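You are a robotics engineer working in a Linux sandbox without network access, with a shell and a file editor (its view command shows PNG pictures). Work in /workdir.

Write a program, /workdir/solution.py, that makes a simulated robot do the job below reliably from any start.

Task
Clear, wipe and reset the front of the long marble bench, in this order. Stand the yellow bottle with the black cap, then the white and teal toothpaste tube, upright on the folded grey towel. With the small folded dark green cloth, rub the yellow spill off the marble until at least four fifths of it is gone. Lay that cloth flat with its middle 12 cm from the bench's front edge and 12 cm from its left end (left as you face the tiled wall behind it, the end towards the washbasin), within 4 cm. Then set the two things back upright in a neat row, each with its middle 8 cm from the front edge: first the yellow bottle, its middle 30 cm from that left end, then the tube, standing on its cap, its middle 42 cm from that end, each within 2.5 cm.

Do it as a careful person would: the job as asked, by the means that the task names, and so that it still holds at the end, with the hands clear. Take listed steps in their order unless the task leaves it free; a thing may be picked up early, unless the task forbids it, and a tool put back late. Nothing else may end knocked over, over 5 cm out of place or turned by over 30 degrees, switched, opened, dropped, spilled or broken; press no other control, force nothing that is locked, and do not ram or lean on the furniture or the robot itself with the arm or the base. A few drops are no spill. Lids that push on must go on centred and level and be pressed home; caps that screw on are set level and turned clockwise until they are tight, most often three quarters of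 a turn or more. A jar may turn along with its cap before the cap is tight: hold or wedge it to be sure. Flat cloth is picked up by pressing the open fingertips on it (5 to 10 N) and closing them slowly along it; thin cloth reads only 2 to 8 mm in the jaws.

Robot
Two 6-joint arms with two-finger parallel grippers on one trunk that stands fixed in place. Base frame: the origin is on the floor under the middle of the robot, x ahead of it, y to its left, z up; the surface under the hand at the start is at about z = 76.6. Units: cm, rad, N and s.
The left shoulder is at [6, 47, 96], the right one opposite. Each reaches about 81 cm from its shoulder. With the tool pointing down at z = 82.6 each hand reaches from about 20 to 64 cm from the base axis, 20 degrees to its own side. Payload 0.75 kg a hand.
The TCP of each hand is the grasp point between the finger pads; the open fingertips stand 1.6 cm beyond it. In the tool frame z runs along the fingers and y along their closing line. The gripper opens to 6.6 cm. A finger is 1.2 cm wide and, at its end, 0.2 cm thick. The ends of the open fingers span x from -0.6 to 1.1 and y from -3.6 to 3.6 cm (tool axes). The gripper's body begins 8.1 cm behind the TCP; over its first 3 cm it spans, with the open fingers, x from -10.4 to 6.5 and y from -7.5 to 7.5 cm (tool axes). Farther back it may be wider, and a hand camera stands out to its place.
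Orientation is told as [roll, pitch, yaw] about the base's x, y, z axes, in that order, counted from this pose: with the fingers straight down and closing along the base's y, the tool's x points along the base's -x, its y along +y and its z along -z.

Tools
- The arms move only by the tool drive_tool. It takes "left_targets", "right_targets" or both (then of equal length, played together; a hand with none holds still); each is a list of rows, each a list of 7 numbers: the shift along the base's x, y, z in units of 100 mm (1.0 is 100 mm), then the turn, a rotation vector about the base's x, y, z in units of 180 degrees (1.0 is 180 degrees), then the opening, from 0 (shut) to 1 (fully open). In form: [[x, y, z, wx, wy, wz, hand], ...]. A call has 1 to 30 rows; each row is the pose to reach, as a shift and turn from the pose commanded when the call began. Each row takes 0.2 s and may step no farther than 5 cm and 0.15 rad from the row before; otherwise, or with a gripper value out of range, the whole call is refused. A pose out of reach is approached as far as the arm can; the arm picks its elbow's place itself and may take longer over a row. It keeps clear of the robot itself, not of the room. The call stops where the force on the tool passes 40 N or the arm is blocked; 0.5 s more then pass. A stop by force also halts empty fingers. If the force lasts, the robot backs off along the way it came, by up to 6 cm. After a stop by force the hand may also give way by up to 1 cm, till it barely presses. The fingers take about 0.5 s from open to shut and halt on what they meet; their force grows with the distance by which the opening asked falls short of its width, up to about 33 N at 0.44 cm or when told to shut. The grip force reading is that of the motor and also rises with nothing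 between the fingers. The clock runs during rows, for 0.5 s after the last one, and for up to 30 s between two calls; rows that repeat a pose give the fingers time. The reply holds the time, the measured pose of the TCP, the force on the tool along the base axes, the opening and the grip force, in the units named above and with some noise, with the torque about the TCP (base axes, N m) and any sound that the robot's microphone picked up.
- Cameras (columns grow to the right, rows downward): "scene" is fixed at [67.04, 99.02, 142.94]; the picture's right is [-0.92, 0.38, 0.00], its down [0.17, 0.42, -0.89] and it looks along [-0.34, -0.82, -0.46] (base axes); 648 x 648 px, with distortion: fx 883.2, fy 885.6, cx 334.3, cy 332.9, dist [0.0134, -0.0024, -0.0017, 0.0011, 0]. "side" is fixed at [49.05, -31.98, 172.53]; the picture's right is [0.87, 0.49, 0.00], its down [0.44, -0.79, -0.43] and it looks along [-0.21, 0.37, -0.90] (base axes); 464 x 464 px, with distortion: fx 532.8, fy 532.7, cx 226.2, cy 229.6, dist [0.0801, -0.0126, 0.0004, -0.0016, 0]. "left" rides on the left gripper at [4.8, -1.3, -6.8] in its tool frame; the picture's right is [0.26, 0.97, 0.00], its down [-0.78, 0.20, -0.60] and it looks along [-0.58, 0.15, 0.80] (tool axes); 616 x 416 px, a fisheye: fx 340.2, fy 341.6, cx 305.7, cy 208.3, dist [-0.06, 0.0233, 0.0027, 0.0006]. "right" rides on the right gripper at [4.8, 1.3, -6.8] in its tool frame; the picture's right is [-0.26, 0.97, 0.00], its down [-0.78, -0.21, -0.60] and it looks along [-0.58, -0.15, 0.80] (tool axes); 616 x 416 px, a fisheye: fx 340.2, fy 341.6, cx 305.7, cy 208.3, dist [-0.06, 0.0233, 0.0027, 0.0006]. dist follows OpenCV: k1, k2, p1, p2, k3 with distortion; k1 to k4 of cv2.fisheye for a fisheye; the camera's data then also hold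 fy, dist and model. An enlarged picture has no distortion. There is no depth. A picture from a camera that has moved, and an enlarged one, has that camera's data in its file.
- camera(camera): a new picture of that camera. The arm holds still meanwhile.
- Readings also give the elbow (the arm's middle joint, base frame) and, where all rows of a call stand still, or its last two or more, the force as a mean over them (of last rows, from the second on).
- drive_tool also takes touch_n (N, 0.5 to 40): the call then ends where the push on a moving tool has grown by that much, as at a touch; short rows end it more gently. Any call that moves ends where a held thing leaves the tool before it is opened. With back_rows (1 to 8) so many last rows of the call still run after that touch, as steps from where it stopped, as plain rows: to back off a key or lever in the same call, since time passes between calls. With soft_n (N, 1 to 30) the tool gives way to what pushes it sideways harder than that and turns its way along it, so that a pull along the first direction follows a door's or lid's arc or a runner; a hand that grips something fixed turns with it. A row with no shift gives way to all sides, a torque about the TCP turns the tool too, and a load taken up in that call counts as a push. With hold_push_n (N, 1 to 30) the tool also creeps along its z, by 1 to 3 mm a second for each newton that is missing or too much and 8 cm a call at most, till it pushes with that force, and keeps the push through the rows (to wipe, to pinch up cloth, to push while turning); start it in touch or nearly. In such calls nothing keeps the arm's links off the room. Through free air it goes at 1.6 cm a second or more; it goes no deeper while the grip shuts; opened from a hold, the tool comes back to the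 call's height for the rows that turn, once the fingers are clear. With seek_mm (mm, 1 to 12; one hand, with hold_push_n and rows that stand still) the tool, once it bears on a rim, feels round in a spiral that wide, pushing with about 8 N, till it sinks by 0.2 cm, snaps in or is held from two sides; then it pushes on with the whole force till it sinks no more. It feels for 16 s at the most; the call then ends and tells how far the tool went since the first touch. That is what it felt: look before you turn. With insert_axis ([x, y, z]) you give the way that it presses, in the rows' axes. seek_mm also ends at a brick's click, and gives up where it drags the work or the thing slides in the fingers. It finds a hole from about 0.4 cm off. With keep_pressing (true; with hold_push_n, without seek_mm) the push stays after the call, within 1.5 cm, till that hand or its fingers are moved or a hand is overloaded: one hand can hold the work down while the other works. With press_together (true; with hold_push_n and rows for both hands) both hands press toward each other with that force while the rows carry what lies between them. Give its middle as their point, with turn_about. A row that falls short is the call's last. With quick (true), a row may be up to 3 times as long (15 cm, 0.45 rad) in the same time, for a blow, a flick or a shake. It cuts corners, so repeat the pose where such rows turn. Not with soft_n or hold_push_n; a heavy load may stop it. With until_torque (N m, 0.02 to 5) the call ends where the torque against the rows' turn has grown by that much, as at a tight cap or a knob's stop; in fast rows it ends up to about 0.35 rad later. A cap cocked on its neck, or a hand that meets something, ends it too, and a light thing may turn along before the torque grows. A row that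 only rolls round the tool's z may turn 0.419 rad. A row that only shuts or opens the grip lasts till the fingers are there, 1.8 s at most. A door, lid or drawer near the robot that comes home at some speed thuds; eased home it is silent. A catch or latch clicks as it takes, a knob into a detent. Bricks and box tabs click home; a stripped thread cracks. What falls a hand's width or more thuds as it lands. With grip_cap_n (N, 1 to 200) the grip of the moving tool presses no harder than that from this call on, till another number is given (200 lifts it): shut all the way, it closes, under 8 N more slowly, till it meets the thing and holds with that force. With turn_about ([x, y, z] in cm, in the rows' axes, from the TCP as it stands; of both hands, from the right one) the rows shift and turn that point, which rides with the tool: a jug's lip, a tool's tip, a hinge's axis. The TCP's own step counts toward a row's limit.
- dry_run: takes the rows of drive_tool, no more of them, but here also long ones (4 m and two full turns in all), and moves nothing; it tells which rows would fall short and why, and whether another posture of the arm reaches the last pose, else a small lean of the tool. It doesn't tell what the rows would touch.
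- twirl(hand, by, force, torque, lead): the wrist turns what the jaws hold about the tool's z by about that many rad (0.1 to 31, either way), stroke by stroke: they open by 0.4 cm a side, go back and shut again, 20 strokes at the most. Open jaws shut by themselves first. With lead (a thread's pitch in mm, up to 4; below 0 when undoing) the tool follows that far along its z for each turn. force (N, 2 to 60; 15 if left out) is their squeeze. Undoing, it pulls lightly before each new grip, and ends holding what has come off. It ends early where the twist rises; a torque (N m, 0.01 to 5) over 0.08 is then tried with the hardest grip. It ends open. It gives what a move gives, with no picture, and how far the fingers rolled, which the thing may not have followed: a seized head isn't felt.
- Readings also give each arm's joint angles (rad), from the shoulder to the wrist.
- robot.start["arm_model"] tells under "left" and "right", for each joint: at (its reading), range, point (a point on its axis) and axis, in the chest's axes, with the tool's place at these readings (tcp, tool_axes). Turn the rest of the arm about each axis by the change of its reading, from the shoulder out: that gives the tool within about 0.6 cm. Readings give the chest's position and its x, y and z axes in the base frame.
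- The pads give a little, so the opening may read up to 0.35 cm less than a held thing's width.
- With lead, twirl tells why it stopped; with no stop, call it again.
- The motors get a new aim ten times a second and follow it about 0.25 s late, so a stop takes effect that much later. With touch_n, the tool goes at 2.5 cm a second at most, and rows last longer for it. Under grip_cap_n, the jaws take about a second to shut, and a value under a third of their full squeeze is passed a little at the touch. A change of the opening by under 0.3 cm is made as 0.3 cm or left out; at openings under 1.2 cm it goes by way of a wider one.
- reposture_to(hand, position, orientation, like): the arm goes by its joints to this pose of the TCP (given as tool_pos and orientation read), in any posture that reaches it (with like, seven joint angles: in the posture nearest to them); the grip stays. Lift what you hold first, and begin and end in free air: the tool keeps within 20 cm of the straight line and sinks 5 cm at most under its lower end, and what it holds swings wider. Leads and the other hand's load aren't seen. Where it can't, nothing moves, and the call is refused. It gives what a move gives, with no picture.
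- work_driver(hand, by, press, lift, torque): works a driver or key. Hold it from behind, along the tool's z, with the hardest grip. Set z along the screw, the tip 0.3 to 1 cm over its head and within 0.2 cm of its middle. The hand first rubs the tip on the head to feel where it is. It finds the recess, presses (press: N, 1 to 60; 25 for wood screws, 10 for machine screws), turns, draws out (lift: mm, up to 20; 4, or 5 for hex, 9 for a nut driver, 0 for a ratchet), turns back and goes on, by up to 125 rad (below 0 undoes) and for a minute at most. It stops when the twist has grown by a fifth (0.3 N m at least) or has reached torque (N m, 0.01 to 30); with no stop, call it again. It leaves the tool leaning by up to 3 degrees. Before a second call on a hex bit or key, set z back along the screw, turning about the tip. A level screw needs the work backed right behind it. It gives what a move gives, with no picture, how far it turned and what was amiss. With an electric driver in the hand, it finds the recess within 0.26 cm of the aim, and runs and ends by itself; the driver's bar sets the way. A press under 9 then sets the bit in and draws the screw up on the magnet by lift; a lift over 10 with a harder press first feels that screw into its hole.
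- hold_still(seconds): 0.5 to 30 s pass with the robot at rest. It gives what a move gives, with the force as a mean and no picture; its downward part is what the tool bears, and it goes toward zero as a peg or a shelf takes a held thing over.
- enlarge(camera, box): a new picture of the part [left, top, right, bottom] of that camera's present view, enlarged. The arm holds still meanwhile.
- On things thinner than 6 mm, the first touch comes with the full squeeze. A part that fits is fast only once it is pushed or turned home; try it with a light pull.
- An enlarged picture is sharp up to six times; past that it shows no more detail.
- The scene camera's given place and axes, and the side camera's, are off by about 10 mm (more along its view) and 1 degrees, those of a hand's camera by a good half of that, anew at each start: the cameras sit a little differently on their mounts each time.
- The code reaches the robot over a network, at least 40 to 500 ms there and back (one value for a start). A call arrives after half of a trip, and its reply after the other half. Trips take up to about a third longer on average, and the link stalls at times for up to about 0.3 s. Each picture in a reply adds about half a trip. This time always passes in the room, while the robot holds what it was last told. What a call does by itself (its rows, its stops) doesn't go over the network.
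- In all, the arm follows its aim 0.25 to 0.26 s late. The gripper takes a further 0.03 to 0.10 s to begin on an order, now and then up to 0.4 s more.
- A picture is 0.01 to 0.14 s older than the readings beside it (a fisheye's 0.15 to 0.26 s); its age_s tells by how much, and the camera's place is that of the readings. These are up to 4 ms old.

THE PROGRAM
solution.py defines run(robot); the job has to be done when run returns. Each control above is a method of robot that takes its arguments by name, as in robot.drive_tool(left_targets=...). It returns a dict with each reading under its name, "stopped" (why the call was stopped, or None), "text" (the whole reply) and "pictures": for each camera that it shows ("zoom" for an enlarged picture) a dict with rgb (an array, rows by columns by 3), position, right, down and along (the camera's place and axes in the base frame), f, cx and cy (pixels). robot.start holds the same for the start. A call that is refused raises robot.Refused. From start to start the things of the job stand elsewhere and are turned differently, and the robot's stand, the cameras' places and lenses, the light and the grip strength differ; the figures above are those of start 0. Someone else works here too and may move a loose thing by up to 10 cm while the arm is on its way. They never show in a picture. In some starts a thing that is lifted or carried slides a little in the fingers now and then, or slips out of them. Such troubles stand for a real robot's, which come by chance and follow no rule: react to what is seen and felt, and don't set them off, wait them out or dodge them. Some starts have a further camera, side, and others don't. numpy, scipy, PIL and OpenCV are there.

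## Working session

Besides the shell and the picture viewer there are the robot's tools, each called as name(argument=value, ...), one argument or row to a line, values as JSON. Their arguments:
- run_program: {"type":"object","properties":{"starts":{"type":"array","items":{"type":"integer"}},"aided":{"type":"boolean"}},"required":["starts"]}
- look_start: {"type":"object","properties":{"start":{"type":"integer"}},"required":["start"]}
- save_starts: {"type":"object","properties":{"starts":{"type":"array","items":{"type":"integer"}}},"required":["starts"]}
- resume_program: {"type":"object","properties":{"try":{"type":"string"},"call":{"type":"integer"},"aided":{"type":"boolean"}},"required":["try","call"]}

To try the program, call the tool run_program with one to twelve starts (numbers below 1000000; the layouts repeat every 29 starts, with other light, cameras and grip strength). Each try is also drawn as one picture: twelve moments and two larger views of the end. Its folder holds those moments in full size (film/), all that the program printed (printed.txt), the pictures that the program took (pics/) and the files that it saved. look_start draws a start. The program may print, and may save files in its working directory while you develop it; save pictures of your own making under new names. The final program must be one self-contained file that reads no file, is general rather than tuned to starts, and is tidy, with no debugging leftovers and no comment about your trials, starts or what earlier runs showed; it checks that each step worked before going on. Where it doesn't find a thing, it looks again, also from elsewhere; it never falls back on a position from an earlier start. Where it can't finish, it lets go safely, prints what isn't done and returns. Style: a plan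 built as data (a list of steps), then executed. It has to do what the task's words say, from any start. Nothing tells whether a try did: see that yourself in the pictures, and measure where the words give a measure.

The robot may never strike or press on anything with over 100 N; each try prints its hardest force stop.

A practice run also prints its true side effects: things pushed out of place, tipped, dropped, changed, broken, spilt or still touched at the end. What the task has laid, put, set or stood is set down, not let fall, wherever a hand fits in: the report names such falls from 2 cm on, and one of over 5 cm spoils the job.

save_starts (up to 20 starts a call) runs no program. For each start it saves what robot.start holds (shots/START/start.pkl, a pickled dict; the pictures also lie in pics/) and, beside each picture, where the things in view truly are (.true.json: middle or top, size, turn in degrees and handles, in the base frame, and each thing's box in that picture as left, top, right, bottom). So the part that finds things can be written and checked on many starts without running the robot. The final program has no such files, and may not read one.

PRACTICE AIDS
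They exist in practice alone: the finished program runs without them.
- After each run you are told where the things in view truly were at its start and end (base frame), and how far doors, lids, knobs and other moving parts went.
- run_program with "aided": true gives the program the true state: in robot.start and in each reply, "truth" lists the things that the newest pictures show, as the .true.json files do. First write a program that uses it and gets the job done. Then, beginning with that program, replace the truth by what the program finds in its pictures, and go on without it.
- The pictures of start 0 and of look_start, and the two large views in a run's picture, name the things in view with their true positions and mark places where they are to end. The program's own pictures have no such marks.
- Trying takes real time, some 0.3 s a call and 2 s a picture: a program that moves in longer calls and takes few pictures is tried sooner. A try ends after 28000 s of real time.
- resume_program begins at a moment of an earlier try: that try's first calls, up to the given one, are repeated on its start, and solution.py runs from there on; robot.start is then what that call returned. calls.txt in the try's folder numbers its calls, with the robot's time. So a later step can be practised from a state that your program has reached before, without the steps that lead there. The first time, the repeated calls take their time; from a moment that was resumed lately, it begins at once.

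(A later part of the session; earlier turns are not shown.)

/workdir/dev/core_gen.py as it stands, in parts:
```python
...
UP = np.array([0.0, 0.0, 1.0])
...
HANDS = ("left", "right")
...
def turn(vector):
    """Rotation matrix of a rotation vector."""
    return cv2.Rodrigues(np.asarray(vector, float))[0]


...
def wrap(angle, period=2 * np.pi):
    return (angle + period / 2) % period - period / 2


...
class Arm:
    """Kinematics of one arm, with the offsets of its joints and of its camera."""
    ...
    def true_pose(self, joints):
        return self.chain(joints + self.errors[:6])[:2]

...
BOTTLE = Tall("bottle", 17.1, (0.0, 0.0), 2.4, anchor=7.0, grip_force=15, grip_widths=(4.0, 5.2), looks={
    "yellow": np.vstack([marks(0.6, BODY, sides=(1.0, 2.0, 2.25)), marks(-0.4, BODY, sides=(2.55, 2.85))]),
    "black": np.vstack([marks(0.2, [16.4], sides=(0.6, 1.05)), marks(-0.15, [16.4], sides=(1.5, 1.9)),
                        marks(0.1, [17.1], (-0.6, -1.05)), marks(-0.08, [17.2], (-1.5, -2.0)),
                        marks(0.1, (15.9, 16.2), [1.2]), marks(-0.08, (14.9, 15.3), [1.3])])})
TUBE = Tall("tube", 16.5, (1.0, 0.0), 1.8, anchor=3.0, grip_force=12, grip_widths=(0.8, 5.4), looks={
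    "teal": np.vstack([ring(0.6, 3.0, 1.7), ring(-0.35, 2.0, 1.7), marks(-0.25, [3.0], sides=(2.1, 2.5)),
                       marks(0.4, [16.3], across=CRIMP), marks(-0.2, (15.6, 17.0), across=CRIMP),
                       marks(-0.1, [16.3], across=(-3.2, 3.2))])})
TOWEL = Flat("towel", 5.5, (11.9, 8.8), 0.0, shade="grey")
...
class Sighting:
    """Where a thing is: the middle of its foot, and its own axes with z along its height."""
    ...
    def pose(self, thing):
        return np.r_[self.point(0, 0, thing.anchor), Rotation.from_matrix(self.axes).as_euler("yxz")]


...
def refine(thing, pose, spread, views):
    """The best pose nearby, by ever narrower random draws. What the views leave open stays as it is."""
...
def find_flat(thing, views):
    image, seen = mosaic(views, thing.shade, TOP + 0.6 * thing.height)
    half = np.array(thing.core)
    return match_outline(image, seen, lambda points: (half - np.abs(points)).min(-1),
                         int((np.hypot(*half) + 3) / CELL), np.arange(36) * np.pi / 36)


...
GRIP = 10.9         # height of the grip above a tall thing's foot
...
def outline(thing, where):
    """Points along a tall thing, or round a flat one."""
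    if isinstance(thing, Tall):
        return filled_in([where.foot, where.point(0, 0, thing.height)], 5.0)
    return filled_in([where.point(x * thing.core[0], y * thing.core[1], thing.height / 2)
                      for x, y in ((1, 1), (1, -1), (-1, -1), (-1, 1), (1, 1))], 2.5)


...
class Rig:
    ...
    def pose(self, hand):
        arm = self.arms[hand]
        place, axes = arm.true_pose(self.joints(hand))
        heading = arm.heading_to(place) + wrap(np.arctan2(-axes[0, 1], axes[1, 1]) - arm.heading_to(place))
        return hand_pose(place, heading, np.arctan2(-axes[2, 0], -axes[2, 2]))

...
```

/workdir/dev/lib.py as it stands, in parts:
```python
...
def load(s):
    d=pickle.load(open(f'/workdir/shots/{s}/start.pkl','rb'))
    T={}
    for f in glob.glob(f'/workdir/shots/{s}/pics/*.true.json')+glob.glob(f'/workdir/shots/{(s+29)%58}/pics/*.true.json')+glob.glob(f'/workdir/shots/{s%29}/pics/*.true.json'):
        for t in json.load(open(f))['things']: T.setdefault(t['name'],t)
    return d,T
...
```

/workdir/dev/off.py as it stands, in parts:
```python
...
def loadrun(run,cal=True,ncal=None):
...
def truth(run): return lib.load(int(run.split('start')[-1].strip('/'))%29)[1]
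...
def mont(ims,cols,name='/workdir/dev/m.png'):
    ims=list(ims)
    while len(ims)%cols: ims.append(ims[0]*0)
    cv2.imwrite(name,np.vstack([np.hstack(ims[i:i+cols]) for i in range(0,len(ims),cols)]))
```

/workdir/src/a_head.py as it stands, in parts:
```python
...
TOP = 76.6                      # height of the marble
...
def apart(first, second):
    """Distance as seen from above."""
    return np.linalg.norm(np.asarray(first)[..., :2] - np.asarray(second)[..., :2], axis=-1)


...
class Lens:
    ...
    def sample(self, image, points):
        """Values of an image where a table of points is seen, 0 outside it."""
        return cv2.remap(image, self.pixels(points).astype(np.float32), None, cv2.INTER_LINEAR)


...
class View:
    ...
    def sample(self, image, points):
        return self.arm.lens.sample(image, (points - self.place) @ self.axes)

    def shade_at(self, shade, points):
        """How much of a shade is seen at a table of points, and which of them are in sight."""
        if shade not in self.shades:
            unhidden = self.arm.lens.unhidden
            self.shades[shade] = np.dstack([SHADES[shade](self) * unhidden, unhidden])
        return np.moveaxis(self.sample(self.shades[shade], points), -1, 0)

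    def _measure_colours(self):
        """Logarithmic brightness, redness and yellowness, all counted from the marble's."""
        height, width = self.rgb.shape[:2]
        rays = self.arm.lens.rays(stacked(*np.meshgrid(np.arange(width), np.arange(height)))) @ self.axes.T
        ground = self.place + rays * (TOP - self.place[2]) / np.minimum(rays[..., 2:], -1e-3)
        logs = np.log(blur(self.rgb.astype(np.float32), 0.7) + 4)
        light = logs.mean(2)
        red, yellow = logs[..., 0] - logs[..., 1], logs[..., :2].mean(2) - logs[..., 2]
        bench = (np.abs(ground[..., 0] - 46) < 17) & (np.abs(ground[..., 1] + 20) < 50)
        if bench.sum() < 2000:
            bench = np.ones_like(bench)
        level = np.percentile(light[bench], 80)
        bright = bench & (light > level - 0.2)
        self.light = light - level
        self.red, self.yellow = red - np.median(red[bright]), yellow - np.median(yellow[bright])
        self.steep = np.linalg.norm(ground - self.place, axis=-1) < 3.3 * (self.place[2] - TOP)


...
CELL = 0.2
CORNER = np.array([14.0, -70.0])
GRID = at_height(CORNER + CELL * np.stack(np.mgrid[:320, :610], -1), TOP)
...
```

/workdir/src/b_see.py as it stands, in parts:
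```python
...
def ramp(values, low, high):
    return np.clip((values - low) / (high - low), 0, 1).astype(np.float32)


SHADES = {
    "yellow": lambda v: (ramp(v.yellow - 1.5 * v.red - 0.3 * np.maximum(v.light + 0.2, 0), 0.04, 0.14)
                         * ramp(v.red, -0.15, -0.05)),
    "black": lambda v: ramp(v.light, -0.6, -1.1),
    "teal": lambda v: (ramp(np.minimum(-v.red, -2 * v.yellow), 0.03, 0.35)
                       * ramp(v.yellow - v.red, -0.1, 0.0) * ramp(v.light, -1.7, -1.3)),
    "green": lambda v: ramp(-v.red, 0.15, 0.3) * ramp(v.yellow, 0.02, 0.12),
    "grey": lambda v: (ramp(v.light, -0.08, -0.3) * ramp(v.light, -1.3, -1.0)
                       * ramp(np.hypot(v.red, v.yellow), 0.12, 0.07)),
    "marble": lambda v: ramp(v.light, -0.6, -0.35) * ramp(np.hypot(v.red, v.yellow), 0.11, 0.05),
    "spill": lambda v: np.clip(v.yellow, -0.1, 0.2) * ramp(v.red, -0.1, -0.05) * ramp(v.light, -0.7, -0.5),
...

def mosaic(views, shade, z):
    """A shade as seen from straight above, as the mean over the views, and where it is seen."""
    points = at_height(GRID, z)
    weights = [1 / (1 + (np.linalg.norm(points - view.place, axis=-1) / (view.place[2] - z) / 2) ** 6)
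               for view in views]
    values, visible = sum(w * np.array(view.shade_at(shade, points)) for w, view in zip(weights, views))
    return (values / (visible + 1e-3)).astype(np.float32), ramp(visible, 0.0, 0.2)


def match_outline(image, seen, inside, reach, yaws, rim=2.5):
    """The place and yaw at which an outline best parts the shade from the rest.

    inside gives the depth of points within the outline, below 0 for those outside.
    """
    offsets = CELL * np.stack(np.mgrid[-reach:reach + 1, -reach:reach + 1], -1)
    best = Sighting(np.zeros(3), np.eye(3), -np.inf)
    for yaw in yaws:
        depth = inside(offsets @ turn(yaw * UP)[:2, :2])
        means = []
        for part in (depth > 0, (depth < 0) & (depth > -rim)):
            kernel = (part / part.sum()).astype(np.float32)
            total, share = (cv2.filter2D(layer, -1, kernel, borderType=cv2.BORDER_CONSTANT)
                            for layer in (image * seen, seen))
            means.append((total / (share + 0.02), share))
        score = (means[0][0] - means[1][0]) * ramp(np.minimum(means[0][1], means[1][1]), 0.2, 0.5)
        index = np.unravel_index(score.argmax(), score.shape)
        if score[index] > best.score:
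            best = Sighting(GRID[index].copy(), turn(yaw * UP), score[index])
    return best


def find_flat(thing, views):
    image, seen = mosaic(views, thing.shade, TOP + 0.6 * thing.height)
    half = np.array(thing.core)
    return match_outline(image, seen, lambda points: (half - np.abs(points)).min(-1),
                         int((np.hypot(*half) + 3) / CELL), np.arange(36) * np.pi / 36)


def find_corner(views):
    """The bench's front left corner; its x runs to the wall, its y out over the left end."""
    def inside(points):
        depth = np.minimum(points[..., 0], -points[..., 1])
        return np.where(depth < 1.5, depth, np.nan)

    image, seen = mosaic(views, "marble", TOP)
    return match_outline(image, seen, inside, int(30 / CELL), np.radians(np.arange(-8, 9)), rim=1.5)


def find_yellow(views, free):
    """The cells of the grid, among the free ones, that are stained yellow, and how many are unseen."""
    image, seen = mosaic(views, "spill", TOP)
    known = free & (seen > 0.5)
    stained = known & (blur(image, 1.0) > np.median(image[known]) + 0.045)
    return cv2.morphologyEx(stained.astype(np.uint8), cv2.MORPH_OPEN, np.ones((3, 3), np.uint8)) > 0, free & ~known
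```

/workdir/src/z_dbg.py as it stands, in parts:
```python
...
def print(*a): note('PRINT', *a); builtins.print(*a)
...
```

```bash
cd /workdir && dmesg 2>/dev/null | grep -i -E "oom|kill" | tail -5; grep -E "held|TEXT" runs/012_start7/out.txt | sed -n '6,19p' | cut -c1-170; for s in 0 3 5 6 7; do tail -n1 runs/012_start$s/out.txt; done; for s in 0 3 5 6; do echo == $s; grep -E "held" runs/012_start$s/out.txt | sed -E 's/.*held ([a-z]+) .*up \[ *([-0-9.]+) +([-0-9.]+) +([-0-9.]+) *\] tilt ([0-9]+).*/\1:\4,\5/' | tr '\n' ' ' | sed 's/bottle/b/g;s/tube/t/g'; echo; grep -E "pressed|slid |spill|TEXT|found cloth" runs/012_start$s/out.txt | cut -c1-140; done
```

```text
[77 129s] held bottle right [34.27 14.17 87.49  1.14  0.71] w 4.61 | truth@77 fwd/side/up [-0.05 -0.06 -2.49] tilt 0 foot 76.6
[80 133s]    TEXT ['stopped in row 3 (right hand): the held thing left the tool; the commanded pose is now the measured one']
[80 133s] PRINT stand the bottle on the towel: the right hand was stopped: stopped in row 3 (right hand): the held thing left the tool; the commanded pose is now the meas
[106 193s] held bottle right [34.45 14.54 87.63  1.14  0.7 ] w 4.67 | truth@106 fwd/side/up [ 0.21 -0.07 -2.63] tilt 0 foot 76.6
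[110 198s] held bottle right [34.59 14.74 90.93  1.14  0.71] w 4.64 | truth@110 fwd/side/up [ 0.29  0.01 -2.63] tilt 2 foot 79.8
[120 216s] held bottle right [ 32.73 -27.25  96.25   0.11   0.7 ] w 4.61 | truth@120 fwd/side/up [ 0.29  0.12 -2.95] tilt 2 foot 84.8
[122 219s] held bottle right [ 32.49 -27.32  93.93   0.11   0.69] w 4.61 | truth@122 fwd/side/up [ 0.32  0.08 -2.93] tilt 1 foot 82.5
[130 231s] held bottle right [ 33.43 -26.73  91.62   0.12   0.74] w 4.55 | truth@130 fwd/side/up [-0.11  0.15 -1.12] tilt 0 foot 82.1
[145 258s] held tube right [42.64 -0.83 87.5   0.12  0.53] w 2.12 | truth@145 fwd/side/up [ 0.38  0.19 -2.6 ] tilt 3 foot 76.6
[148 262s] held tube right [42.79 -0.85 90.29  0.11  0.52] w 2.09 | truth@148 fwd/side/up [ 0.35  0.32 -2.49] tilt 3 foot 79.5
[157 277s] held tube right [ 43.47 -24.26  96.37   2.12   0.53] w 1.86 | truth@157 fwd/side/up [ 0.27 -0.44 -3.37] tilt 2 foot 84.6
[160 282s] held tube right [ 43.25 -24.44  94.04   2.11   0.52] w 1.86 | truth@160 fwd/side/up [ 0.33 -0.49 -3.34] tilt 2 foot 82.3
[168 293s] held tube right [ 43.82 -23.72  93.12   2.1    0.54] w 2.0 | truth@168 fwd/side/up [ 0.22 -0.45 -2.62] tilt 4 foot 82.0
[169 295s]    TEXT ["right hand out of reach, approached as far as the arm can: row 1 (row 1: the arm can't take that pose from this posture; short by 0.0 cm and 0.07 rad
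[252 479s] real 1612.2310724258423 cpu 139.205693947
[249 553s] real 1701.7115168571472 cpu 132.539175951
[275 612s] real 1761.1806910037994 cpu 140.844088108
[225 471s] real 1522.0039117336273 cpu 130.723197754
[292 566s] real 1769.725332736969 cpu 148.705535134
== 0
b:-2.53,0 b:-2.51,2 b:-2.37,0 b:-2.51,0 b:-2.49,1 b:-2.59,1 b:-2.49,1 b:-2.77,0 b:-2.81,1 b:-0.6,0 t:-2.77,1 t:-2.81,1 t:-2.81,1 t:-2.79,1 t:-2.81,1 b:-2.32,1 b:-2.27,1 b:-2.18,1 b:-2.12,1 b:-2.18,1 t:-2.37,1 t:-2.32,1 t:-2.28,2 t:-2.3,2 t:-2.26,2 
[42 72s] found cloth [51.4  4.4 76.6] yaw 0 tilt 0 s 0.87 | truth@42 err [0.4 0.4 0. ] yaw 0.0 tilt 0
[135 217s] ===== rub the spill off
[145 239s] found cloth [51.4  4.6 76.6] yaw 0 tilt 0 s 0.88 | truth@145 err [0.4 0.6 0. ] yaw 0.0 tilt 0
[145 239s] spill 67.20000000000002 [37.63 13.45 76.6 ] 7.320000000000001
[151 259s] pressed [ 0.43 -0.39  0.03  0.    0.03] [-7.3, 5.3, 11.4]
[156 292s] slid [ 0.78 -1.14  0.13  0.    0.04] [8.2, -10.6, 13.6]
[168 318s] found cloth [37.4 27.8 76.6] yaw 50 tilt 0 s 0.86 | truth@168 err [ 0.1 -0.1  0. ] yaw 51.0 tilt 0
[168 318s] spill 0.0 0 11.800000000000002
[174 336s] pressed [ 0.24 -0.12  0.13  0.    0.02] [-3.4, 1.4, 25.8]
[175 337s] slid [ 0.8  -0.93  0.18 -0.02  0.04] [11.0, -11.8, 19.7]
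[187 362s] found cloth [35.6 29.8 76.6] yaw 55 tilt 0 s 0.86 | truth@187 err [-0.1  0.1  0. ] yaw 53.0 tilt 0
== 3
b:-2.46,0 b:-2.55,2 b:-2.51,3 b:-2.46,2 b:-2.45,0 b:-2.59,0 b:-2.52,1 b:-2.59,0 b:-2.57,0 b:-2.44,1 t:-2.45,1 t:-2.37,1 t:-2.48,1 t:-2.49,1 t:-2.46,2 b:-2.39,0 b:-4.94,0 b:-4.99,2 b:-3.68,2 b:0.32,0 t:-2.24,0 t:-2.35,2 t:-2.21,1 t:-2.22,1 t:-2.18,2 
[42 82s] found cloth [50.2  2.  76.6] yaw 90 tilt 0 s 0.89 | truth@42 err [-1.   0.4  0. ] yaw 91.0 tilt 0
[131 269s] ===== rub the spill off
[141 295s] found cloth [50.2  2.  76.6] yaw 90 tilt 0 s 0.90 | truth@141 err [-1.   0.4  0. ] yaw 91.0 tilt 0
[141 295s] spill 69.52000000000001 [36.46  8.49 76.6 ] 0.0
[147 315s] pressed [ 0.25 -0.41 -0.18 -0.    0.02] [-5.4, 4.3, 9.6]
[152 350s] slid [ 0.56 -1.15 -0.   -0.01  0.04] [9.5, -12.4, 12.5]
[164 377s] found cloth [38.4 26.2 76.6] yaw 100 tilt 0 s 0.89 | truth@164 err [-1.   0.1  0. ] yaw 99.0 tilt 0
[164 377s] spill 0.3600000000000001 [29.6  8.  76.6] 0.0
[170 397s] pressed [ 0.04  0.02 -0.08 -0.    0.01] [-14.2, 8.0, 19.4]
[171 398s] slid [ 1.17 -0.1  -0.06 -0.01  0.03] [15.4, -5.2, 18.1]
[183 425s] found cloth [35.8 25.4 76.6] yaw 100 tilt 0 s 0.89 | truth@183 err [-0.9  0.2  0. ] yaw 100.0 tilt 0
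== 5
b:-2.51,0 b:-2.54,0 b:-2.63,2 b:-2.64,2 b:-2.6,1 b:-2.56,1 b:-2.49,1 b:-2.6,1 b:-2.6,1 b:-2.54,2 t:-2.77,1 t:-2.81,1 t:-2.81,1 t:-2.79,1 t:-2.73,1 b:-2.52,0 b:-2.46,2 b:-2.25,0 b:-2.34,0 b:-2.4,1 t:-2.26,0 [227 504s]    TEXT ['stopped in row 6 (right hand): the held thing left the tool; the commanded pose is now the measured one'] [227 504s] PRINT set the t back: the right hand was stopped: stopped in row 6 (right hand): the held thing left the tool; the commanded pose is now the measured one t:-2.46,0 t:-2.51,0 t:-2.34,1 t:-2.45,1 t:-2.34,2 
[42 86s] found cloth [51.   4.2 76.6] yaw 0 tilt 0 s 0.86 | truth@42 err [0.  0.2 0. ] yaw 0.0 tilt 0
[131 250s] ===== rub the spill off
[141 279s] found cloth [50.8  4.4 76.6] yaw 0 tilt 0 s 0.87 | truth@141 err [-0.2  0.4  0. ] yaw 0.0 tilt 0
[141 279s] spill 62.12000000000001 [37.17 13.31 76.6 ] 16.76
[147 300s] pressed [ 0.54 -0.24 -0.16 -0.    0.03] [-10.6, 10.2, 10.9]
[152 334s] slid [ 0.71 -1.2  -0.06 -0.    0.04] [7.2, -9.2, 15.2]
[164 363s] found cloth [37.  28.6 76.6] yaw 35 tilt 0 s 0.88 | truth@164 err [-0.1  0.   0. ] yaw 32.0 tilt 0
[164 363s] spill 0.0 0 1.3200000000000003
[170 383s] pressed [ 0.17 -0.02 -0.14 -0.    0.01] [-7.5, 4.9, 23.1]
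[171 385s] slid [ 1.03 -0.87 -0.1  -0.    0.04] [9.5, -9.1, 16.8]
[183 413s] found cloth [35.4 29.8 76.6] yaw 35 tilt 0 s 0.85 | truth@183 err [-0.3  0.   0. ] yaw 32.0 tilt 0
[227 504s]    TEXT ['stopped in row 6 (right hand): the held thing left the tool; the commanded pose is now the measured one']
[244 542s] found cloth [35.6 29.8 76.6] yaw 35 tilt 0 s 0.88 | truth@244 err [-0.1  0.   0. ] yaw 32.0 tilt 0
== 6
b:-2.57,1 b:-2.67,2 b:-2.29,2 b:-2.21,2 b:-2.21,2 t:-2.39,1 t:-2.48,1 t:-2.39,1 t:-2.37,1 t:-2.33,0 b:-2.38,1 b:-2.3,3 b:-2.39,3 b:-2.42,3 b:-2.47,2 t:-2.41,0 t:-2.38,2 t:-2.92,1 t:-2.94,0 t:-2.59,7 
[42 73s] found cloth [50.8 -6.  76.6] yaw 0 tilt 0 s 0.87 | truth@42 err [-0.2  0.   0. ] yaw 0.0 tilt 0
[108 210s] ===== rub the spill off
[118 233s] found cloth [50.6 -5.8 76.6] yaw 0 tilt 0 s 0.89 | truth@118 err [-0.4  0.2  0. ] yaw 0.0 tilt 0
[118 233s] spill 81.64000000000001 [37.07  3.02 76.6 ] 72.92000000000002
[124 252s] pressed [ 0.18 -0.3  -0.43 -0.    0.01] [-16.3, 16.9, 10.4]
[129 286s] slid [ 0.54 -1.06 -0.22  0.01  0.03] [8.9, -11.8, 11.0]
[141 311s] found cloth [35.4 17.4 76.6] yaw 35 tilt 0 s 0.88 | truth@141 err [-0.2  0.   0. ] yaw 38.0 tilt 0
[141 311s] spill 0.0 0 0.0
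[147 329s] pressed [ 0.07 -0.16 -0.26 -0.01  0.01] [-2.8, 2.1, 16.8]
[148 330s] slid [ 0.3  -0.93 -0.29 -0.01  0.02] [10.3, -14.6, 13.2]
[160 356s] found cloth [35.  19.8 76.6] yaw 40 tilt 0 s 0.88 | truth@160 err [-0.2  0.   0. ] yaw 39.0 tilt 0
```

```bash
cd /workdir && cat > dev/t16.py <<'E'
import sys; sys.path.insert(0,'dev')
from off import *
NAMES = {'bottle': 'hand wash bottle', 'tube': 'toothpaste tube'}
for run in sys.argv[1:]:
    log,arms,views=loadrun(run)
    for a,b in zip(views[22:],views[23:]):
        if b.i==a.i+1 and a.width<5.5:
            thing=BOTTLE if a.width>4.2 else TUBE
            t=a.truth.get(NAMES[thing.name]) or b.truth.get(NAMES[thing.name])
            place,axes=a.arm.true_pose(a.joints); heading=np.arctan2(-axes[0,1],axes[1,1])
            known=Sighting(place-GRIP*UP,turn(heading*UP))
            s=f"{run[-8:]} {a.i} {thing.name[0]} true slide {place[2]-GRIP-t['foot_top_z'][0]:.2f} tilt {t['tilt']} |"
            for vs in ([a],[b],[a,b]):
                t0=time.time()
                w=refine(thing,known.pose(thing)-[0,0,0.5,0,0,0],[0.3,0.3,1.2,0.07,0.07,0 if thing.is_round else 0.2],vs)
                s+=f" dz {w.foot[2]-t['foot_top_z'][0]:5.2f} tilt {np.degrees(w.tilt):2.0f} s {w.score:.2f} |"
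            print(s)
E
python dev/t16.py runs/011_start1 runs/011_start2 runs/012_start{0,3,5,6,7}
```

```text
1_start1 57 b true slide 0.18 tilt 3 | dz  0.40 tilt  1 s 0.57 | dz -0.35 tilt  4 s 0.37 | dz -0.14 tilt  4 s 0.51 |
1_start1 88 b true slide -0.01 tilt 1 | dz -0.50 tilt  0 s 0.51 | dz -0.07 tilt  1 s 0.57 | dz -0.02 tilt  0 s 0.56 |
1_start1 116 t true slide 0.04 tilt 1 | dz  0.42 tilt  2 s 0.36 | dz  0.09 tilt  1 s 0.44 | dz  0.15 tilt  1 s 0.47 |
1_start1 219 b true slide 0.10 tilt 1 | dz -0.40 tilt  2 s 0.47 | dz  0.13 tilt  0 s 0.55 | dz  0.02 tilt  2 s 0.56 |
1_start1 249 t true slide -0.17 tilt 1 | dz  0.31 tilt  5 s 0.34 | dz -0.05 tilt  1 s 0.62 | dz  0.04 tilt  1 s 0.58 |
1_start2 56 b true slide 0.29 tilt 2 | dz  0.15 tilt  3 s 0.57 | dz  0.42 tilt  1 s 0.50 | dz  0.11 tilt  2 s 0.58 |
1_start2 90 b true slide 0.16 tilt 2 | dz  0.13 tilt  6 s 0.63 | dz -0.07 tilt  2 s 0.47 | dz -0.14 tilt  1 s 0.58 |
1_start2 119 t true slide 0.17 tilt 3 | dz  1.27 tilt  6 s 0.35 | dz  0.37 tilt  0 s 0.42 | dz  0.31 tilt  1 s 0.52 |
1_start2 218 b true slide 0.08 tilt 4 | dz -0.10 tilt  2 s 0.56 | dz  0.30 tilt  3 s 0.54 | dz  0.16 tilt  4 s 0.62 |
1_start2 254 t true slide -0.14 tilt 1 | dz  0.13 tilt  5 s 0.47 | dz  0.16 tilt  1 s 0.62 | dz  0.23 tilt  2 s 0.61 |
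2_start0 58 b true slide -0.03 tilt 0 | dz -0.55 tilt  1 s 0.60 | dz  0.08 tilt  3 s 0.40 | dz -0.62 tilt  0 s 0.56 |
2_start0 89 b true slide 0.27 tilt 0 | dz  0.47 tilt  1 s 0.45 | dz -0.32 tilt  1 s 0.52 | dz -0.24 tilt  1 s 0.57 |
2_start0 123 t true slide 0.21 tilt 1 | dz  0.03 tilt  5 s 0.46 | dz -0.05 tilt  1 s 0.44 | dz -0.07 tilt  5 s 0.52 |
2_start0 208 b true slide -0.22 tilt 1 | dz  0.04 tilt  3 s 0.35 | dz -0.26 tilt  2 s 0.58 | dz -0.13 tilt  2 s 0.55 |
2_start0 238 t true slide -0.32 tilt 2 | dz -0.09 tilt  7 s 0.46 | dz -0.34 tilt  2 s 0.65 | dz -0.17 tilt  1 s 0.59 |
2_start3 56 b true slide 0.21 tilt 3 | dz -0.04 tilt  1 s 0.65 | dz  0.37 tilt  3 s 0.47 | dz  0.00 tilt  3 s 0.61 |
2_start3 86 b true slide 0.09 tilt 0 | dz -0.34 tilt  1 s 0.51 | dz  0.39 tilt  1 s 0.54 | dz -0.23 tilt  1 s 0.54 |
2_start3 116 t true slide -0.22 tilt 1 | dz -0.03 tilt  2 s 0.52 | dz -0.06 tilt  1 s 0.55 | dz -0.16 tilt  3 s 0.60 |
2_start3 200 b true slide 2.59 tilt 2 | dz -0.20 tilt  1 s 0.58 | dz  0.33 tilt  0 s 0.52 | dz  0.23 tilt  1 s 0.58 |
2_start3 235 t true slide -0.39 tilt 1 | dz -0.20 tilt  2 s 0.47 | dz -0.29 tilt  0 s 0.68 | dz -0.15 tilt  1 s 0.68 |
2_start5 58 b true slide 0.13 tilt 2 | dz  0.16 tilt  1 s 0.59 | dz -0.01 tilt  3 s 0.55 | dz -0.04 tilt  3 s 0.66 |
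2_start5 87 b true slide 0.20 tilt 1 | dz  0.10 tilt  1 s 0.69 | dz  0.36 tilt  1 s 0.42 | dz  0.13 tilt  2 s 0.60 |
2_start5 118 t true slide 0.21 tilt 1 | dz  0.45 tilt  1 s 0.36 | dz  0.12 tilt  2 s 0.47 | dz  0.14 tilt  1 s 0.46 |
2_start5 203 b true slide -0.15 tilt 0 | dz -0.19 tilt  2 s 0.65 | dz -0.20 tilt  2 s 0.51 | dz -0.14 tilt  2 s 0.65 |
2_start5 260 t true slide -0.26 tilt 1 | dz -0.02 tilt  2 s 0.53 | dz -0.22 tilt  1 s 0.65 | dz -0.02 tilt  1 s 0.66 |
2_start6 66 b true slide -0.21 tilt 2 | dz  0.95 tilt  3 s 0.46 | dz -1.25 tilt  1 s 0.43 | dz -0.56 tilt  1 s 0.45 |
2_start6 96 t true slide -0.21 tilt 2 | dz  0.51 tilt  5 s 0.51 | dz  0.39 tilt  0 s 0.43 | dz  0.32 tilt  2 s 0.54 |
2_start6 180 b true slide 0.09 tilt 3 | dz  0.61 tilt  2 s 0.53 | dz  0.35 tilt  3 s 0.54 | dz  0.53 tilt  2 s 0.61 |
2_start6 208 t true slide 0.32 tilt 1 | dz  0.75 tilt  2 s 0.31 | dz  0.19 tilt  2 s 0.63 | dz  0.21 tilt  3 s 0.55 |
2_start7 57 b true slide 0.21 tilt 3 | dz  0.48 tilt  2 s 0.34 | dz  0.16 tilt  2 s 0.42 | dz -0.27 tilt  2 s 0.43 |
2_start7 119 b true slide 0.55 tilt 2 | dz  0.15 tilt  2 s 0.60 | dz -0.08 tilt  1 s 0.51 | dz  0.07 tilt  2 s 0.62 |
2_start7 156 t true slide 0.87 tilt 2 | dz  0.27 tilt  4 s 0.29 | dz -0.30 tilt  2 s 0.45 | dz -0.29 tilt  1 s 0.35 |
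2_start7 242 b true slide 1.58 tilt 2 | dz  0.24 tilt  2 s 0.68 | dz  0.29 tilt  2 s 0.44 | dz  0.23 tilt  2 s 0.62 |
2_start7 279 t true slide -0.05 tilt 0 | dz  0.45 tilt  5 s 0.46 | dz -0.36 tilt  1 s 0.61 | dz -0.01 tilt  1 s 0.57 |
```

```bash
cd /workdir && cat > dev/t17.py <<'E'
import sys; sys.path.insert(0,'dev')
from off import *
for run in sys.argv[1:]:
    log,arms,views=loadrun(run)
    T=np.array(truth(run)['folded hand towel']['centre']) if 0 else None
    for v in views:
        if 'folded hand towel' in v.truth: T=v.truth['folded hand towel']; break
    vs=views[22:]
    for k,(a,b) in enumerate(zip(vs,vs[1:])):
        if b.i==a.i+1 and a.width<5.5 and a.arm.true_pose(a.joints)[0][2]>93:
            s=f"{run[-8:]} {a.i} "
            for name,sel in (('held',[a,b]),('watch',[b]),('after',vs[k+2:k+4]),('all',vs[k:k+4])):
                w=find_flat(TOWEL,sel); s+=f"| {name} {(w.foot-T['centre'])[:2].round(1)} {np.degrees(wrap(w.yaw-np.radians(T['yaw']),np.pi)):3.0f} s {w.score:.2f} "
            print(s)
    ims=[]
E
python dev/t17.py runs/011_start1 runs/011_start2 runs/012_start{0,3,5,6,7}
```

```text
1_start1 88 | held [-2.1  1.9]   3 s 0.53 | watch [0.7 8.3] -77 s 0.53 | after [-1.9  4.7] -12 s 0.51 | all [-2.3  3.7] -12 s 0.49 
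1_start1 116 | held [0.3 3.1]   8 s 0.61 | watch [2.5 5.3]  33 s 0.66 | after [0.9 2.9]   8 s 0.60 | all [0.7 2.9]   8 s 0.61 
1_start2 90 | held [17.4 77. ]  48 s 0.57 | watch [17.4 77. ]  48 s 0.57 | after [17.4 77. ]  48 s 0.57 | all [17.4 77. ]  48 s 0.57 
1_start2 119 | held [1.8 5.2]  78 s 0.63 | watch [2.2 4.6]  78 s 0.58 | after [2.6 3.8]  78 s 0.67 | all [2.  4.2]  83 s 0.63 
2_start0 89 | held [-0.1  5.7]   4 s 0.57 | watch [0.1 5.7]   4 s 0.59 | after [-0.1  6.7]   4 s 0.56 | all [-0.1  6.5]   4 s 0.55 
2_start0 123 | held [-0.1  5.3]   4 s 0.64 | watch [0.1 4.9]   4 s 0.62 | after [-0.1  5.3]   4 s 0.64 | all [-0.1  5.3]   4 s 0.63 
2_start3 86 | held [17.9 70.8] -83 s 0.65 | watch [17.9 70.8] -83 s 0.66 | after [17.9 70.8] -83 s 0.62 | all [17.9 70.8] -83 s 0.63 
2_start3 116 | held [3.5 2. ] -58 s 0.50 | watch [1.1 2.2] -83 s 0.57 | after [2.9 2.8] -53 s 0.54 | all [3.5 2.2] -58 s 0.52 
2_start5 87 | held [ 0.  -1.8]   9 s 0.43 | watch [ 0.6 -2. ]   9 s 0.58 | after [-0.4 -0.6]  -6 s 0.42 | all [-0.6 -0.8]  -1 s 0.42 
2_start5 118 | held [2.2 2. ] -71 s 0.59 | watch [2.8 2.6] -81 s 0.63 | after [2.6 2.4] -76 s 0.56 | all [2.6 2.4] -76 s 0.57 
2_start6 66 | held [-2.6  6.3]  34 s 0.54 | watch [-6.2  8.1] -51 s 0.54 | after [-1.8  4.1]  34 s 0.57 | all [-1.8  4.1]  34 s 0.52 
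2_start6 96 | held [-2.4  8.9] -61 s 0.52 | watch [0.6 7.7]  84 s 0.51 | after [0.  4.3]   4 s 0.53 | all [-2.   8.7] -66 s 0.51 
2_start6 208 | held [-6.2 -1.3]  39 s 0.64 | watch [-6.2 -1.3]  39 s 0.64 | after [-8.   1.7]  34 s 0.56 | all [-6.4 -2.1]  34 s 0.57 
2_start7 119 | held [18.4 72.2] -18 s 0.58 | watch [18.4 72.2] -18 s 0.58 | after [18.4 72. ] -18 s 0.57 | all [18.4 72. ] -18 s 0.57 
2_start7 156 | held [38.4  6.2] -48 s 0.51 | watch [-0.8  5.6]  -3 s 0.52 | after [2.6 3.2] -78 s 0.49 | all [2.2 3.4] -78 s 0.48 
```

```bash
cd /workdir && python - <<'E'
s=open('src/a_head.py').read()
old=s[s.index('        """How much of a shade is seen at a table'):s.index('    def _measure_colours')]
new='''        """How much of a shade is seen at a table of points, and which of them are in sight."""
        if shade not in self.shades:
            values = SHADES[shade](self)
            known = self.arm.lens.unhidden * np.isfinite(values)
            latest = list(self.shades.items())[-1:]
            self.shades = dict(latest + [(shade, np.dstack([np.nan_to_num(values) * known, known]))])
        return np.moveaxis(self.sample(self.shades[shade], points), -1, 0)

'''
s=s.replace(old,new); open('src/a_head.py','w').write(s)
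s=open('src/b_see.py').read()
old=s[s.index('    "grey": lambda'):s.index('    "marble": lambda')]
s=s.replace(old,'''    "grey": lambda v: np.where((v.light > -1.15) & (np.hypot(v.red, v.yellow) < 0.1),
                               ramp(v.light, -0.08, -0.3), np.nan),
''')
s=s.replace("SHADES = {\n","SHADES = {      # how much a pixel has of each shade; nan where something else is in the way\n")
old=s[s.index('def mosaic'):s.index('def match_outline')]
new='''def mosaic(views, shade, heights=(0.0,)):
    """A shade as seen from straight above, at all of these heights over the marble, and where it is seen."""
    values, visible = np.zeros((2, *GRID.shape[:2]), np.float32)
    for view in views:
        shown, known = np.moveaxis([view.shade_at(shade, GRID + height * UP) for height in heights], 1, 0)
        lacking = (known - shown).max(0)
        sure = np.maximum(known.min(0), lacking) if len(heights) > 1 else known[0]
        weight = 1 / (1 + (np.linalg.norm(GRID - view.place, axis=-1) / (view.place[2] - TOP) / 2.2) ** 6)
        values += weight * (sure - lacking)
        visible += weight * sure
    return values / (visible + 1e-3), ramp(visible, 0.0, 0.2)


'''
s=s.replace(old,new)
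s=s.replace("mosaic(views, thing.shade, TOP + 0.6 * thing.height)","mosaic(views, thing.shade, (0.15 * thing.height, 0.8 * thing.height))")
s=s.replace('mosaic(views, "marble", TOP)','mosaic(views, "marble")').replace('mosaic(views, "spill", TOP)','mosaic(views, "spill")')
s=s.replace("def match_outline(image, seen, inside, reach, yaws, rim=2.5):","def match_outline(image, seen, inside, reach, yaws, rim=2.5, allowed=True):")
s=s.replace("score = (means[0][0] - means[1][0]) * ramp(np.minimum(means[0][1], means[1][1]), 0.2, 0.5)","score = (means[0][0] - means[1][0]) * ramp(np.minimum(means[0][1], means[1][1]), 0.2, 0.5) * allowed")
s=s.replace("def find_flat(thing, views):","def find_flat(thing, views, allowed=True):").replace("np.arange(36) * np.pi / 36)","np.arange(36) * np.pi / 36, allowed=allowed)")
open('src/b_see.py','w').write(s)
E
cat > dev/t17.py <<'E'
import sys; sys.path.insert(0,'dev')
from off import *
ims=[]
for run in sys.argv[1:]:
    log,arms,views=loadrun(run)
    for v in views:
        if 'folded hand towel' in v.truth: T=v.truth['folded hand towel']; break
    vs=views[22:]
    def rep(w): return f"{(w.foot-T['centre'])[:2].round(1)} {np.degrees(wrap(w.yaw-np.radians(T['yaw']),np.pi)):3.0f} s {w.score:.2f} "
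    print(run,'survey',rep(find_flat(TOWEL,views[:22])))
    def pic(sel):
        im,seen=mosaic(sel,'grey',(0.8,4.4)); p=np.dstack([im*seen,im*seen,im*seen+0.4*(1-seen)]).clip(0,1)*255; p=np.ascontiguousarray(p.astype(np.uint8))
        o=outline(TOWEL,Sighting(np.array(T['centre']),turn(np.radians(T['yaw'])*UP))); cv2.polylines(p,[((o[:,:2]-CORNER)/CELL)[:,::-1].astype(np.int32)],True,(0,255,0)); ims.append(p[:220,110:360])
    pic(views[:22]); n=0
    for k,(a,b) in enumerate(zip(vs,vs[1:])):
        if b.i==a.i+1 and a.width<5.5 and a.arm.true_pose(a.joints)[0][2]>93 and n<2:
            s=f"   {a.i} "; n+=1
            for name,sel in (('held',[a,b]),('watch',[b])):
                w=find_flat(TOWEL,sel,apart(GRID,T['centre'])<12); s+=f"| {name} "+rep(w)
            print(s); pic([a,b])
mont(ims,6)
E
python dev/t17.py runs/011_start1 runs/011_start2 runs/012_start{0,3,5,6,7}
```

```text
runs/011_start1 survey [0.5 0.7]  -2 s 0.57 
   88 | held [0.3 2.7]  -2 s 0.55 | watch [0.5 2.9]  -2 s 0.61 
   116 | held [0.1 1.9]   3 s 0.73 | watch [0.1 1.7]   3 s 0.71 
runs/011_start2 survey [16.4 72. ] -42 s 0.66 
   90 | held [-8.6  2.8] -32 s 0.45 | watch [-8.6  2.8] -32 s 0.45 
   119 | held [0.6 2. ]  13 s 0.66 | watch [2.8 3.2]  78 s 0.63 
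runs/012_start0 survey [0.3 1.1]  -6 s 0.53 
   89 | held [-0.1  2.1]   4 s 0.65 | watch [-0.1  2.3]   4 s 0.68 
   123 | held [-0.5  2.7]   4 s 0.77 | watch [-0.3  3.1]   4 s 0.75 
runs/012_start3 survey [15.7 66.4]   7 s 0.68 
   86 | held [-5.1 -1.2]  17 s 0.51 | watch [-3.1  0.8] -58 s 0.48 
   116 | held [ 0.1 -0.8]  87 s 0.55 | watch [-2.7  2.6]  -3 s 0.68 
runs/012_start5 survey [0.2 0.2]   4 s 0.55 
   87 | held [0.2 0.6]   4 s 0.59 | watch [0.  1.4]   4 s 0.57 
   118 | held [-0.8  0.4]   4 s 0.62 | watch [-1.2  1.2]  -1 s 0.66 
runs/012_start6 survey [0.  0.5]   4 s 0.65 
   66 | held [-2.   3.1]  14 s 0.62 | watch [-2.   3.1]  14 s 0.61 
   96 | held [0.2 2.5]   9 s 0.66 | watch [0.6 2.5]   9 s 0.61 
runs/012_start7 survey [14.8 70.8] -18 s 0.64 
   119 | held [0.2 0.6] -88 s 0.60 | watch [0.2 0.8]  87 s 0.62 
   156 | held [-0.2  2. ]   7 s 0.53 | watch [0.  2.6]   2 s 0.62 
```

View /workdir/dev/m.png

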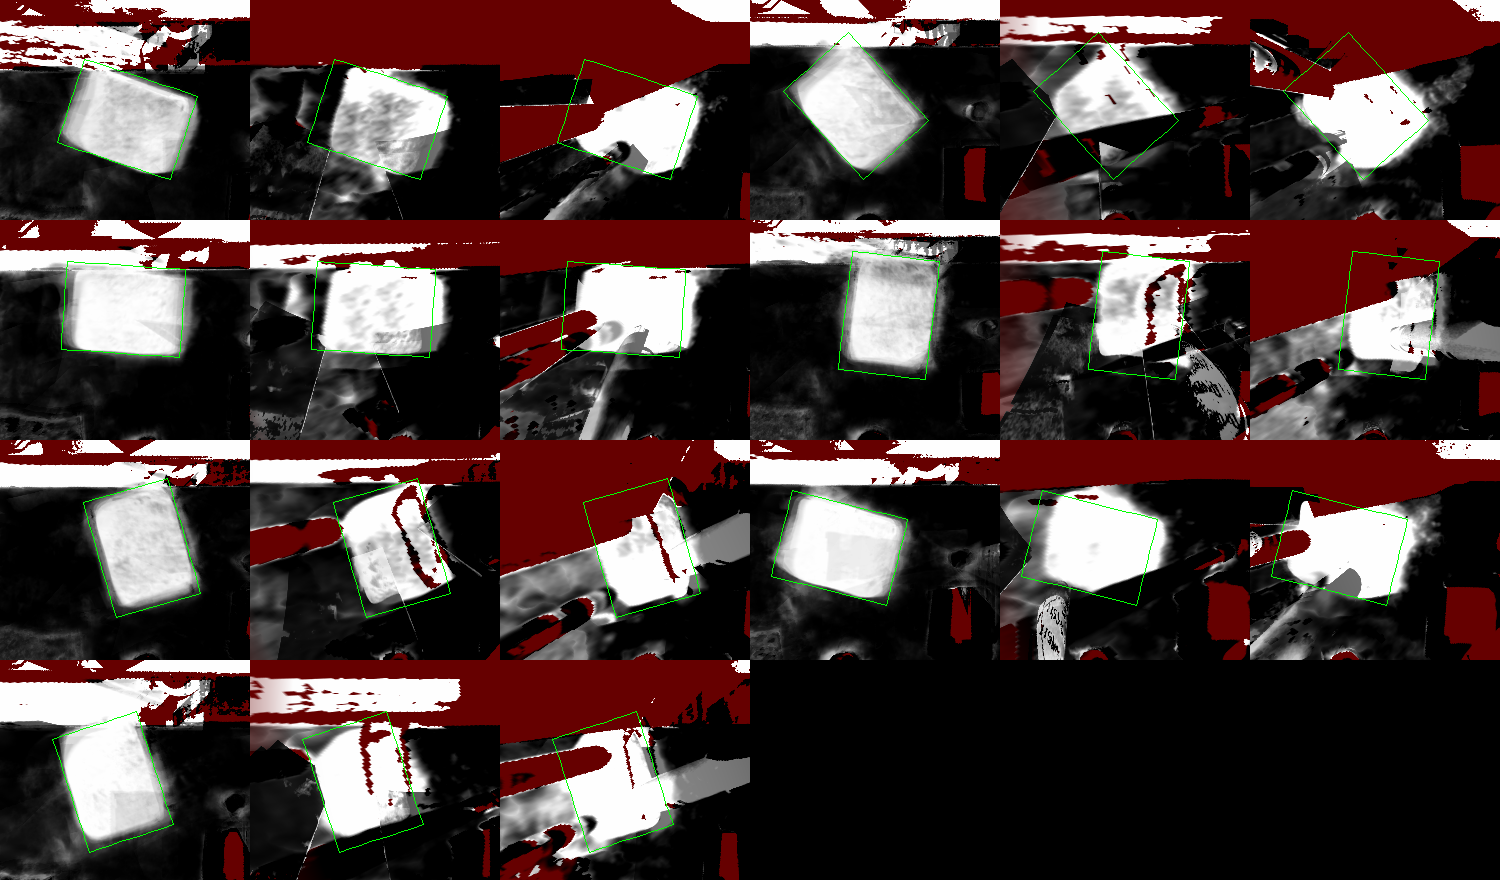

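```bash
cd /workdir && cat > dev/t18.py <<'E'
import sys; sys.path.insert(0,'dev')
from off import *
log=pickle.load(open('runs/011_start1/log.pkl','rb')); st=log[0][2]
for h in HANDS:
    a=Arm(st,h); print(a.limits.T, a.home, a.shoulder); print(np.linalg.norm(np.diff([*a.points[[1, 2, 4]], a.tcp], axis=0), axis=1))
E
python dev/t18.py; sed -n 1,60p dev/t13.py; ls runs/011_start1/film
```

```text
[[-3.05 -1.82  0.03 -3.05 -1.83 -3.05]
 [ 3.05  1.22  3.11  3.05  2.2   3.05]] [0.68 0.01 1.64 0.   1.5  0.68] [ 6.01 46.98 96.  ]
[30.58 29.99 19.98]
[[-3.05 -1.82  0.03 -3.05 -1.83 -3.05]
 [ 3.05  1.22  3.11  3.05  2.2   3.05]] [1.09 0.58 0.61 0.   1.96 1.08] [  6.01 -47.02  96.  ]
[30.59 29.99 19.97]
# offline planning over all layouts with true places
import sys; sys.path.insert(0,'/workdir/dev')
from off import *
import core_gen as C
C.note=lambda *a: print('   ',*a) if V else None
V=len(sys.argv)>1
class R: pass
MASK={h:a.lens.unhidden for h,a in loadrun('/workdir/runs/004_start1')[1].items()}
def mk(s):
    st,T=lib.load(s)[:2]; r=R(); r.start=st; j=Job(r); F=T['front of the bench']['top']
    j.corner=Sighting(np.array([F[0]-13,F[1]+67,TOP]),np.eye(3))
    for th,n in zip(THINGS,('hand wash bottle','toothpaste tube','folded hand towel','folded cleaning cloth')):
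        j.scene[th]=Sighting(at_height(T[n]['centre'],TOP),turn(np.radians(T[n]['yaw'])*UP))
    for h in HANDS: j.rig.arms[h].lens.unhidden=MASK[h]
    c=j.on_bench(14.3,29.5); j.spill=GRID[np.linalg.norm((GRID-c)[...,:2]/[5.7,4.5],axis=-1)<1]
    return j
def leg(j,th,goal):
    hand,pick,put,path=j.plan_leg(th,goal); arm=j.rig.arms[hand]
    q=arm.home; bend=elb=9
    for p in filled_in([PARK[hand],stand_off(pick),pick,*path,put,stand_off(put),PARK[hand]],3):
        q=arm.solve(p[:3],tool_axes(p),q); assert q is not None,p; bend=min(bend,q[4]); elb=min(elb,q[2])
    w=plan_look(j.rig.arms[OTHER[hand]],np.array([e[:3]+(z-GRIP)*UP for e in (pick,put) for z in (0,8,17)]),path)
    ask=np.degrees(abs(wrap(pick[3]-j.scene[th].yaw,np.pi)))
    j.scene[th]=Sighting(at_height(put,put[2]-GRIP),turn(put[3]*UP))
    return f"{th.name[0]}{hand[0]} l{np.degrees(pick[4]):.0f} {'' if th.is_round else 'a%.0f'%ask} to{j.corner.local(put[:3])[:2].round(0).astype(int)} z{path[:,2].max()-GRIP-TOP:.0f} g{hand_gap(j.others(th),path).min():.1f} b{bend:.2f} e{elb:.2f}"+(' NOWATCH' if w is None else ' w%.0f'%apart(w,put))
if __name__=='__main__':
  for s in ([int(a) for a in sys.argv[1:]] or range(29)):
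    try: j=mk(s)
    except KeyError as e: print(s,'no truth',e); continue
    out=[]; t0=time.time()
    try:
        for th in (BOTTLE,TUBE):
            while not j.stands_on_towel(th): out.append(leg(j,th,j.towel_spot(th)))
        j.scene[CLOTH].foot=j.on_bench(12,12); j.spill=j.spill[:0]
        for th,e in ((BOTTLE,30),(TUBE,42)):
            while not j.stands_at(th,j.on_bench(8,e),1): out.append(leg(j,th,j.on_bench(8,e)))
    except Trouble as e: out.append('TROUBLE '+str(e))
    print(s,' | '.join(out),'%.0fs'%(time.time()-t0))
00_0s.png
01_25s.png
02_48s.png
03_77s.png
04_125s.png
05_157s.png
06_187s.png
07_233s.png
08_283s.png
09_362s.png
10_429s.png
11_515s.png
```

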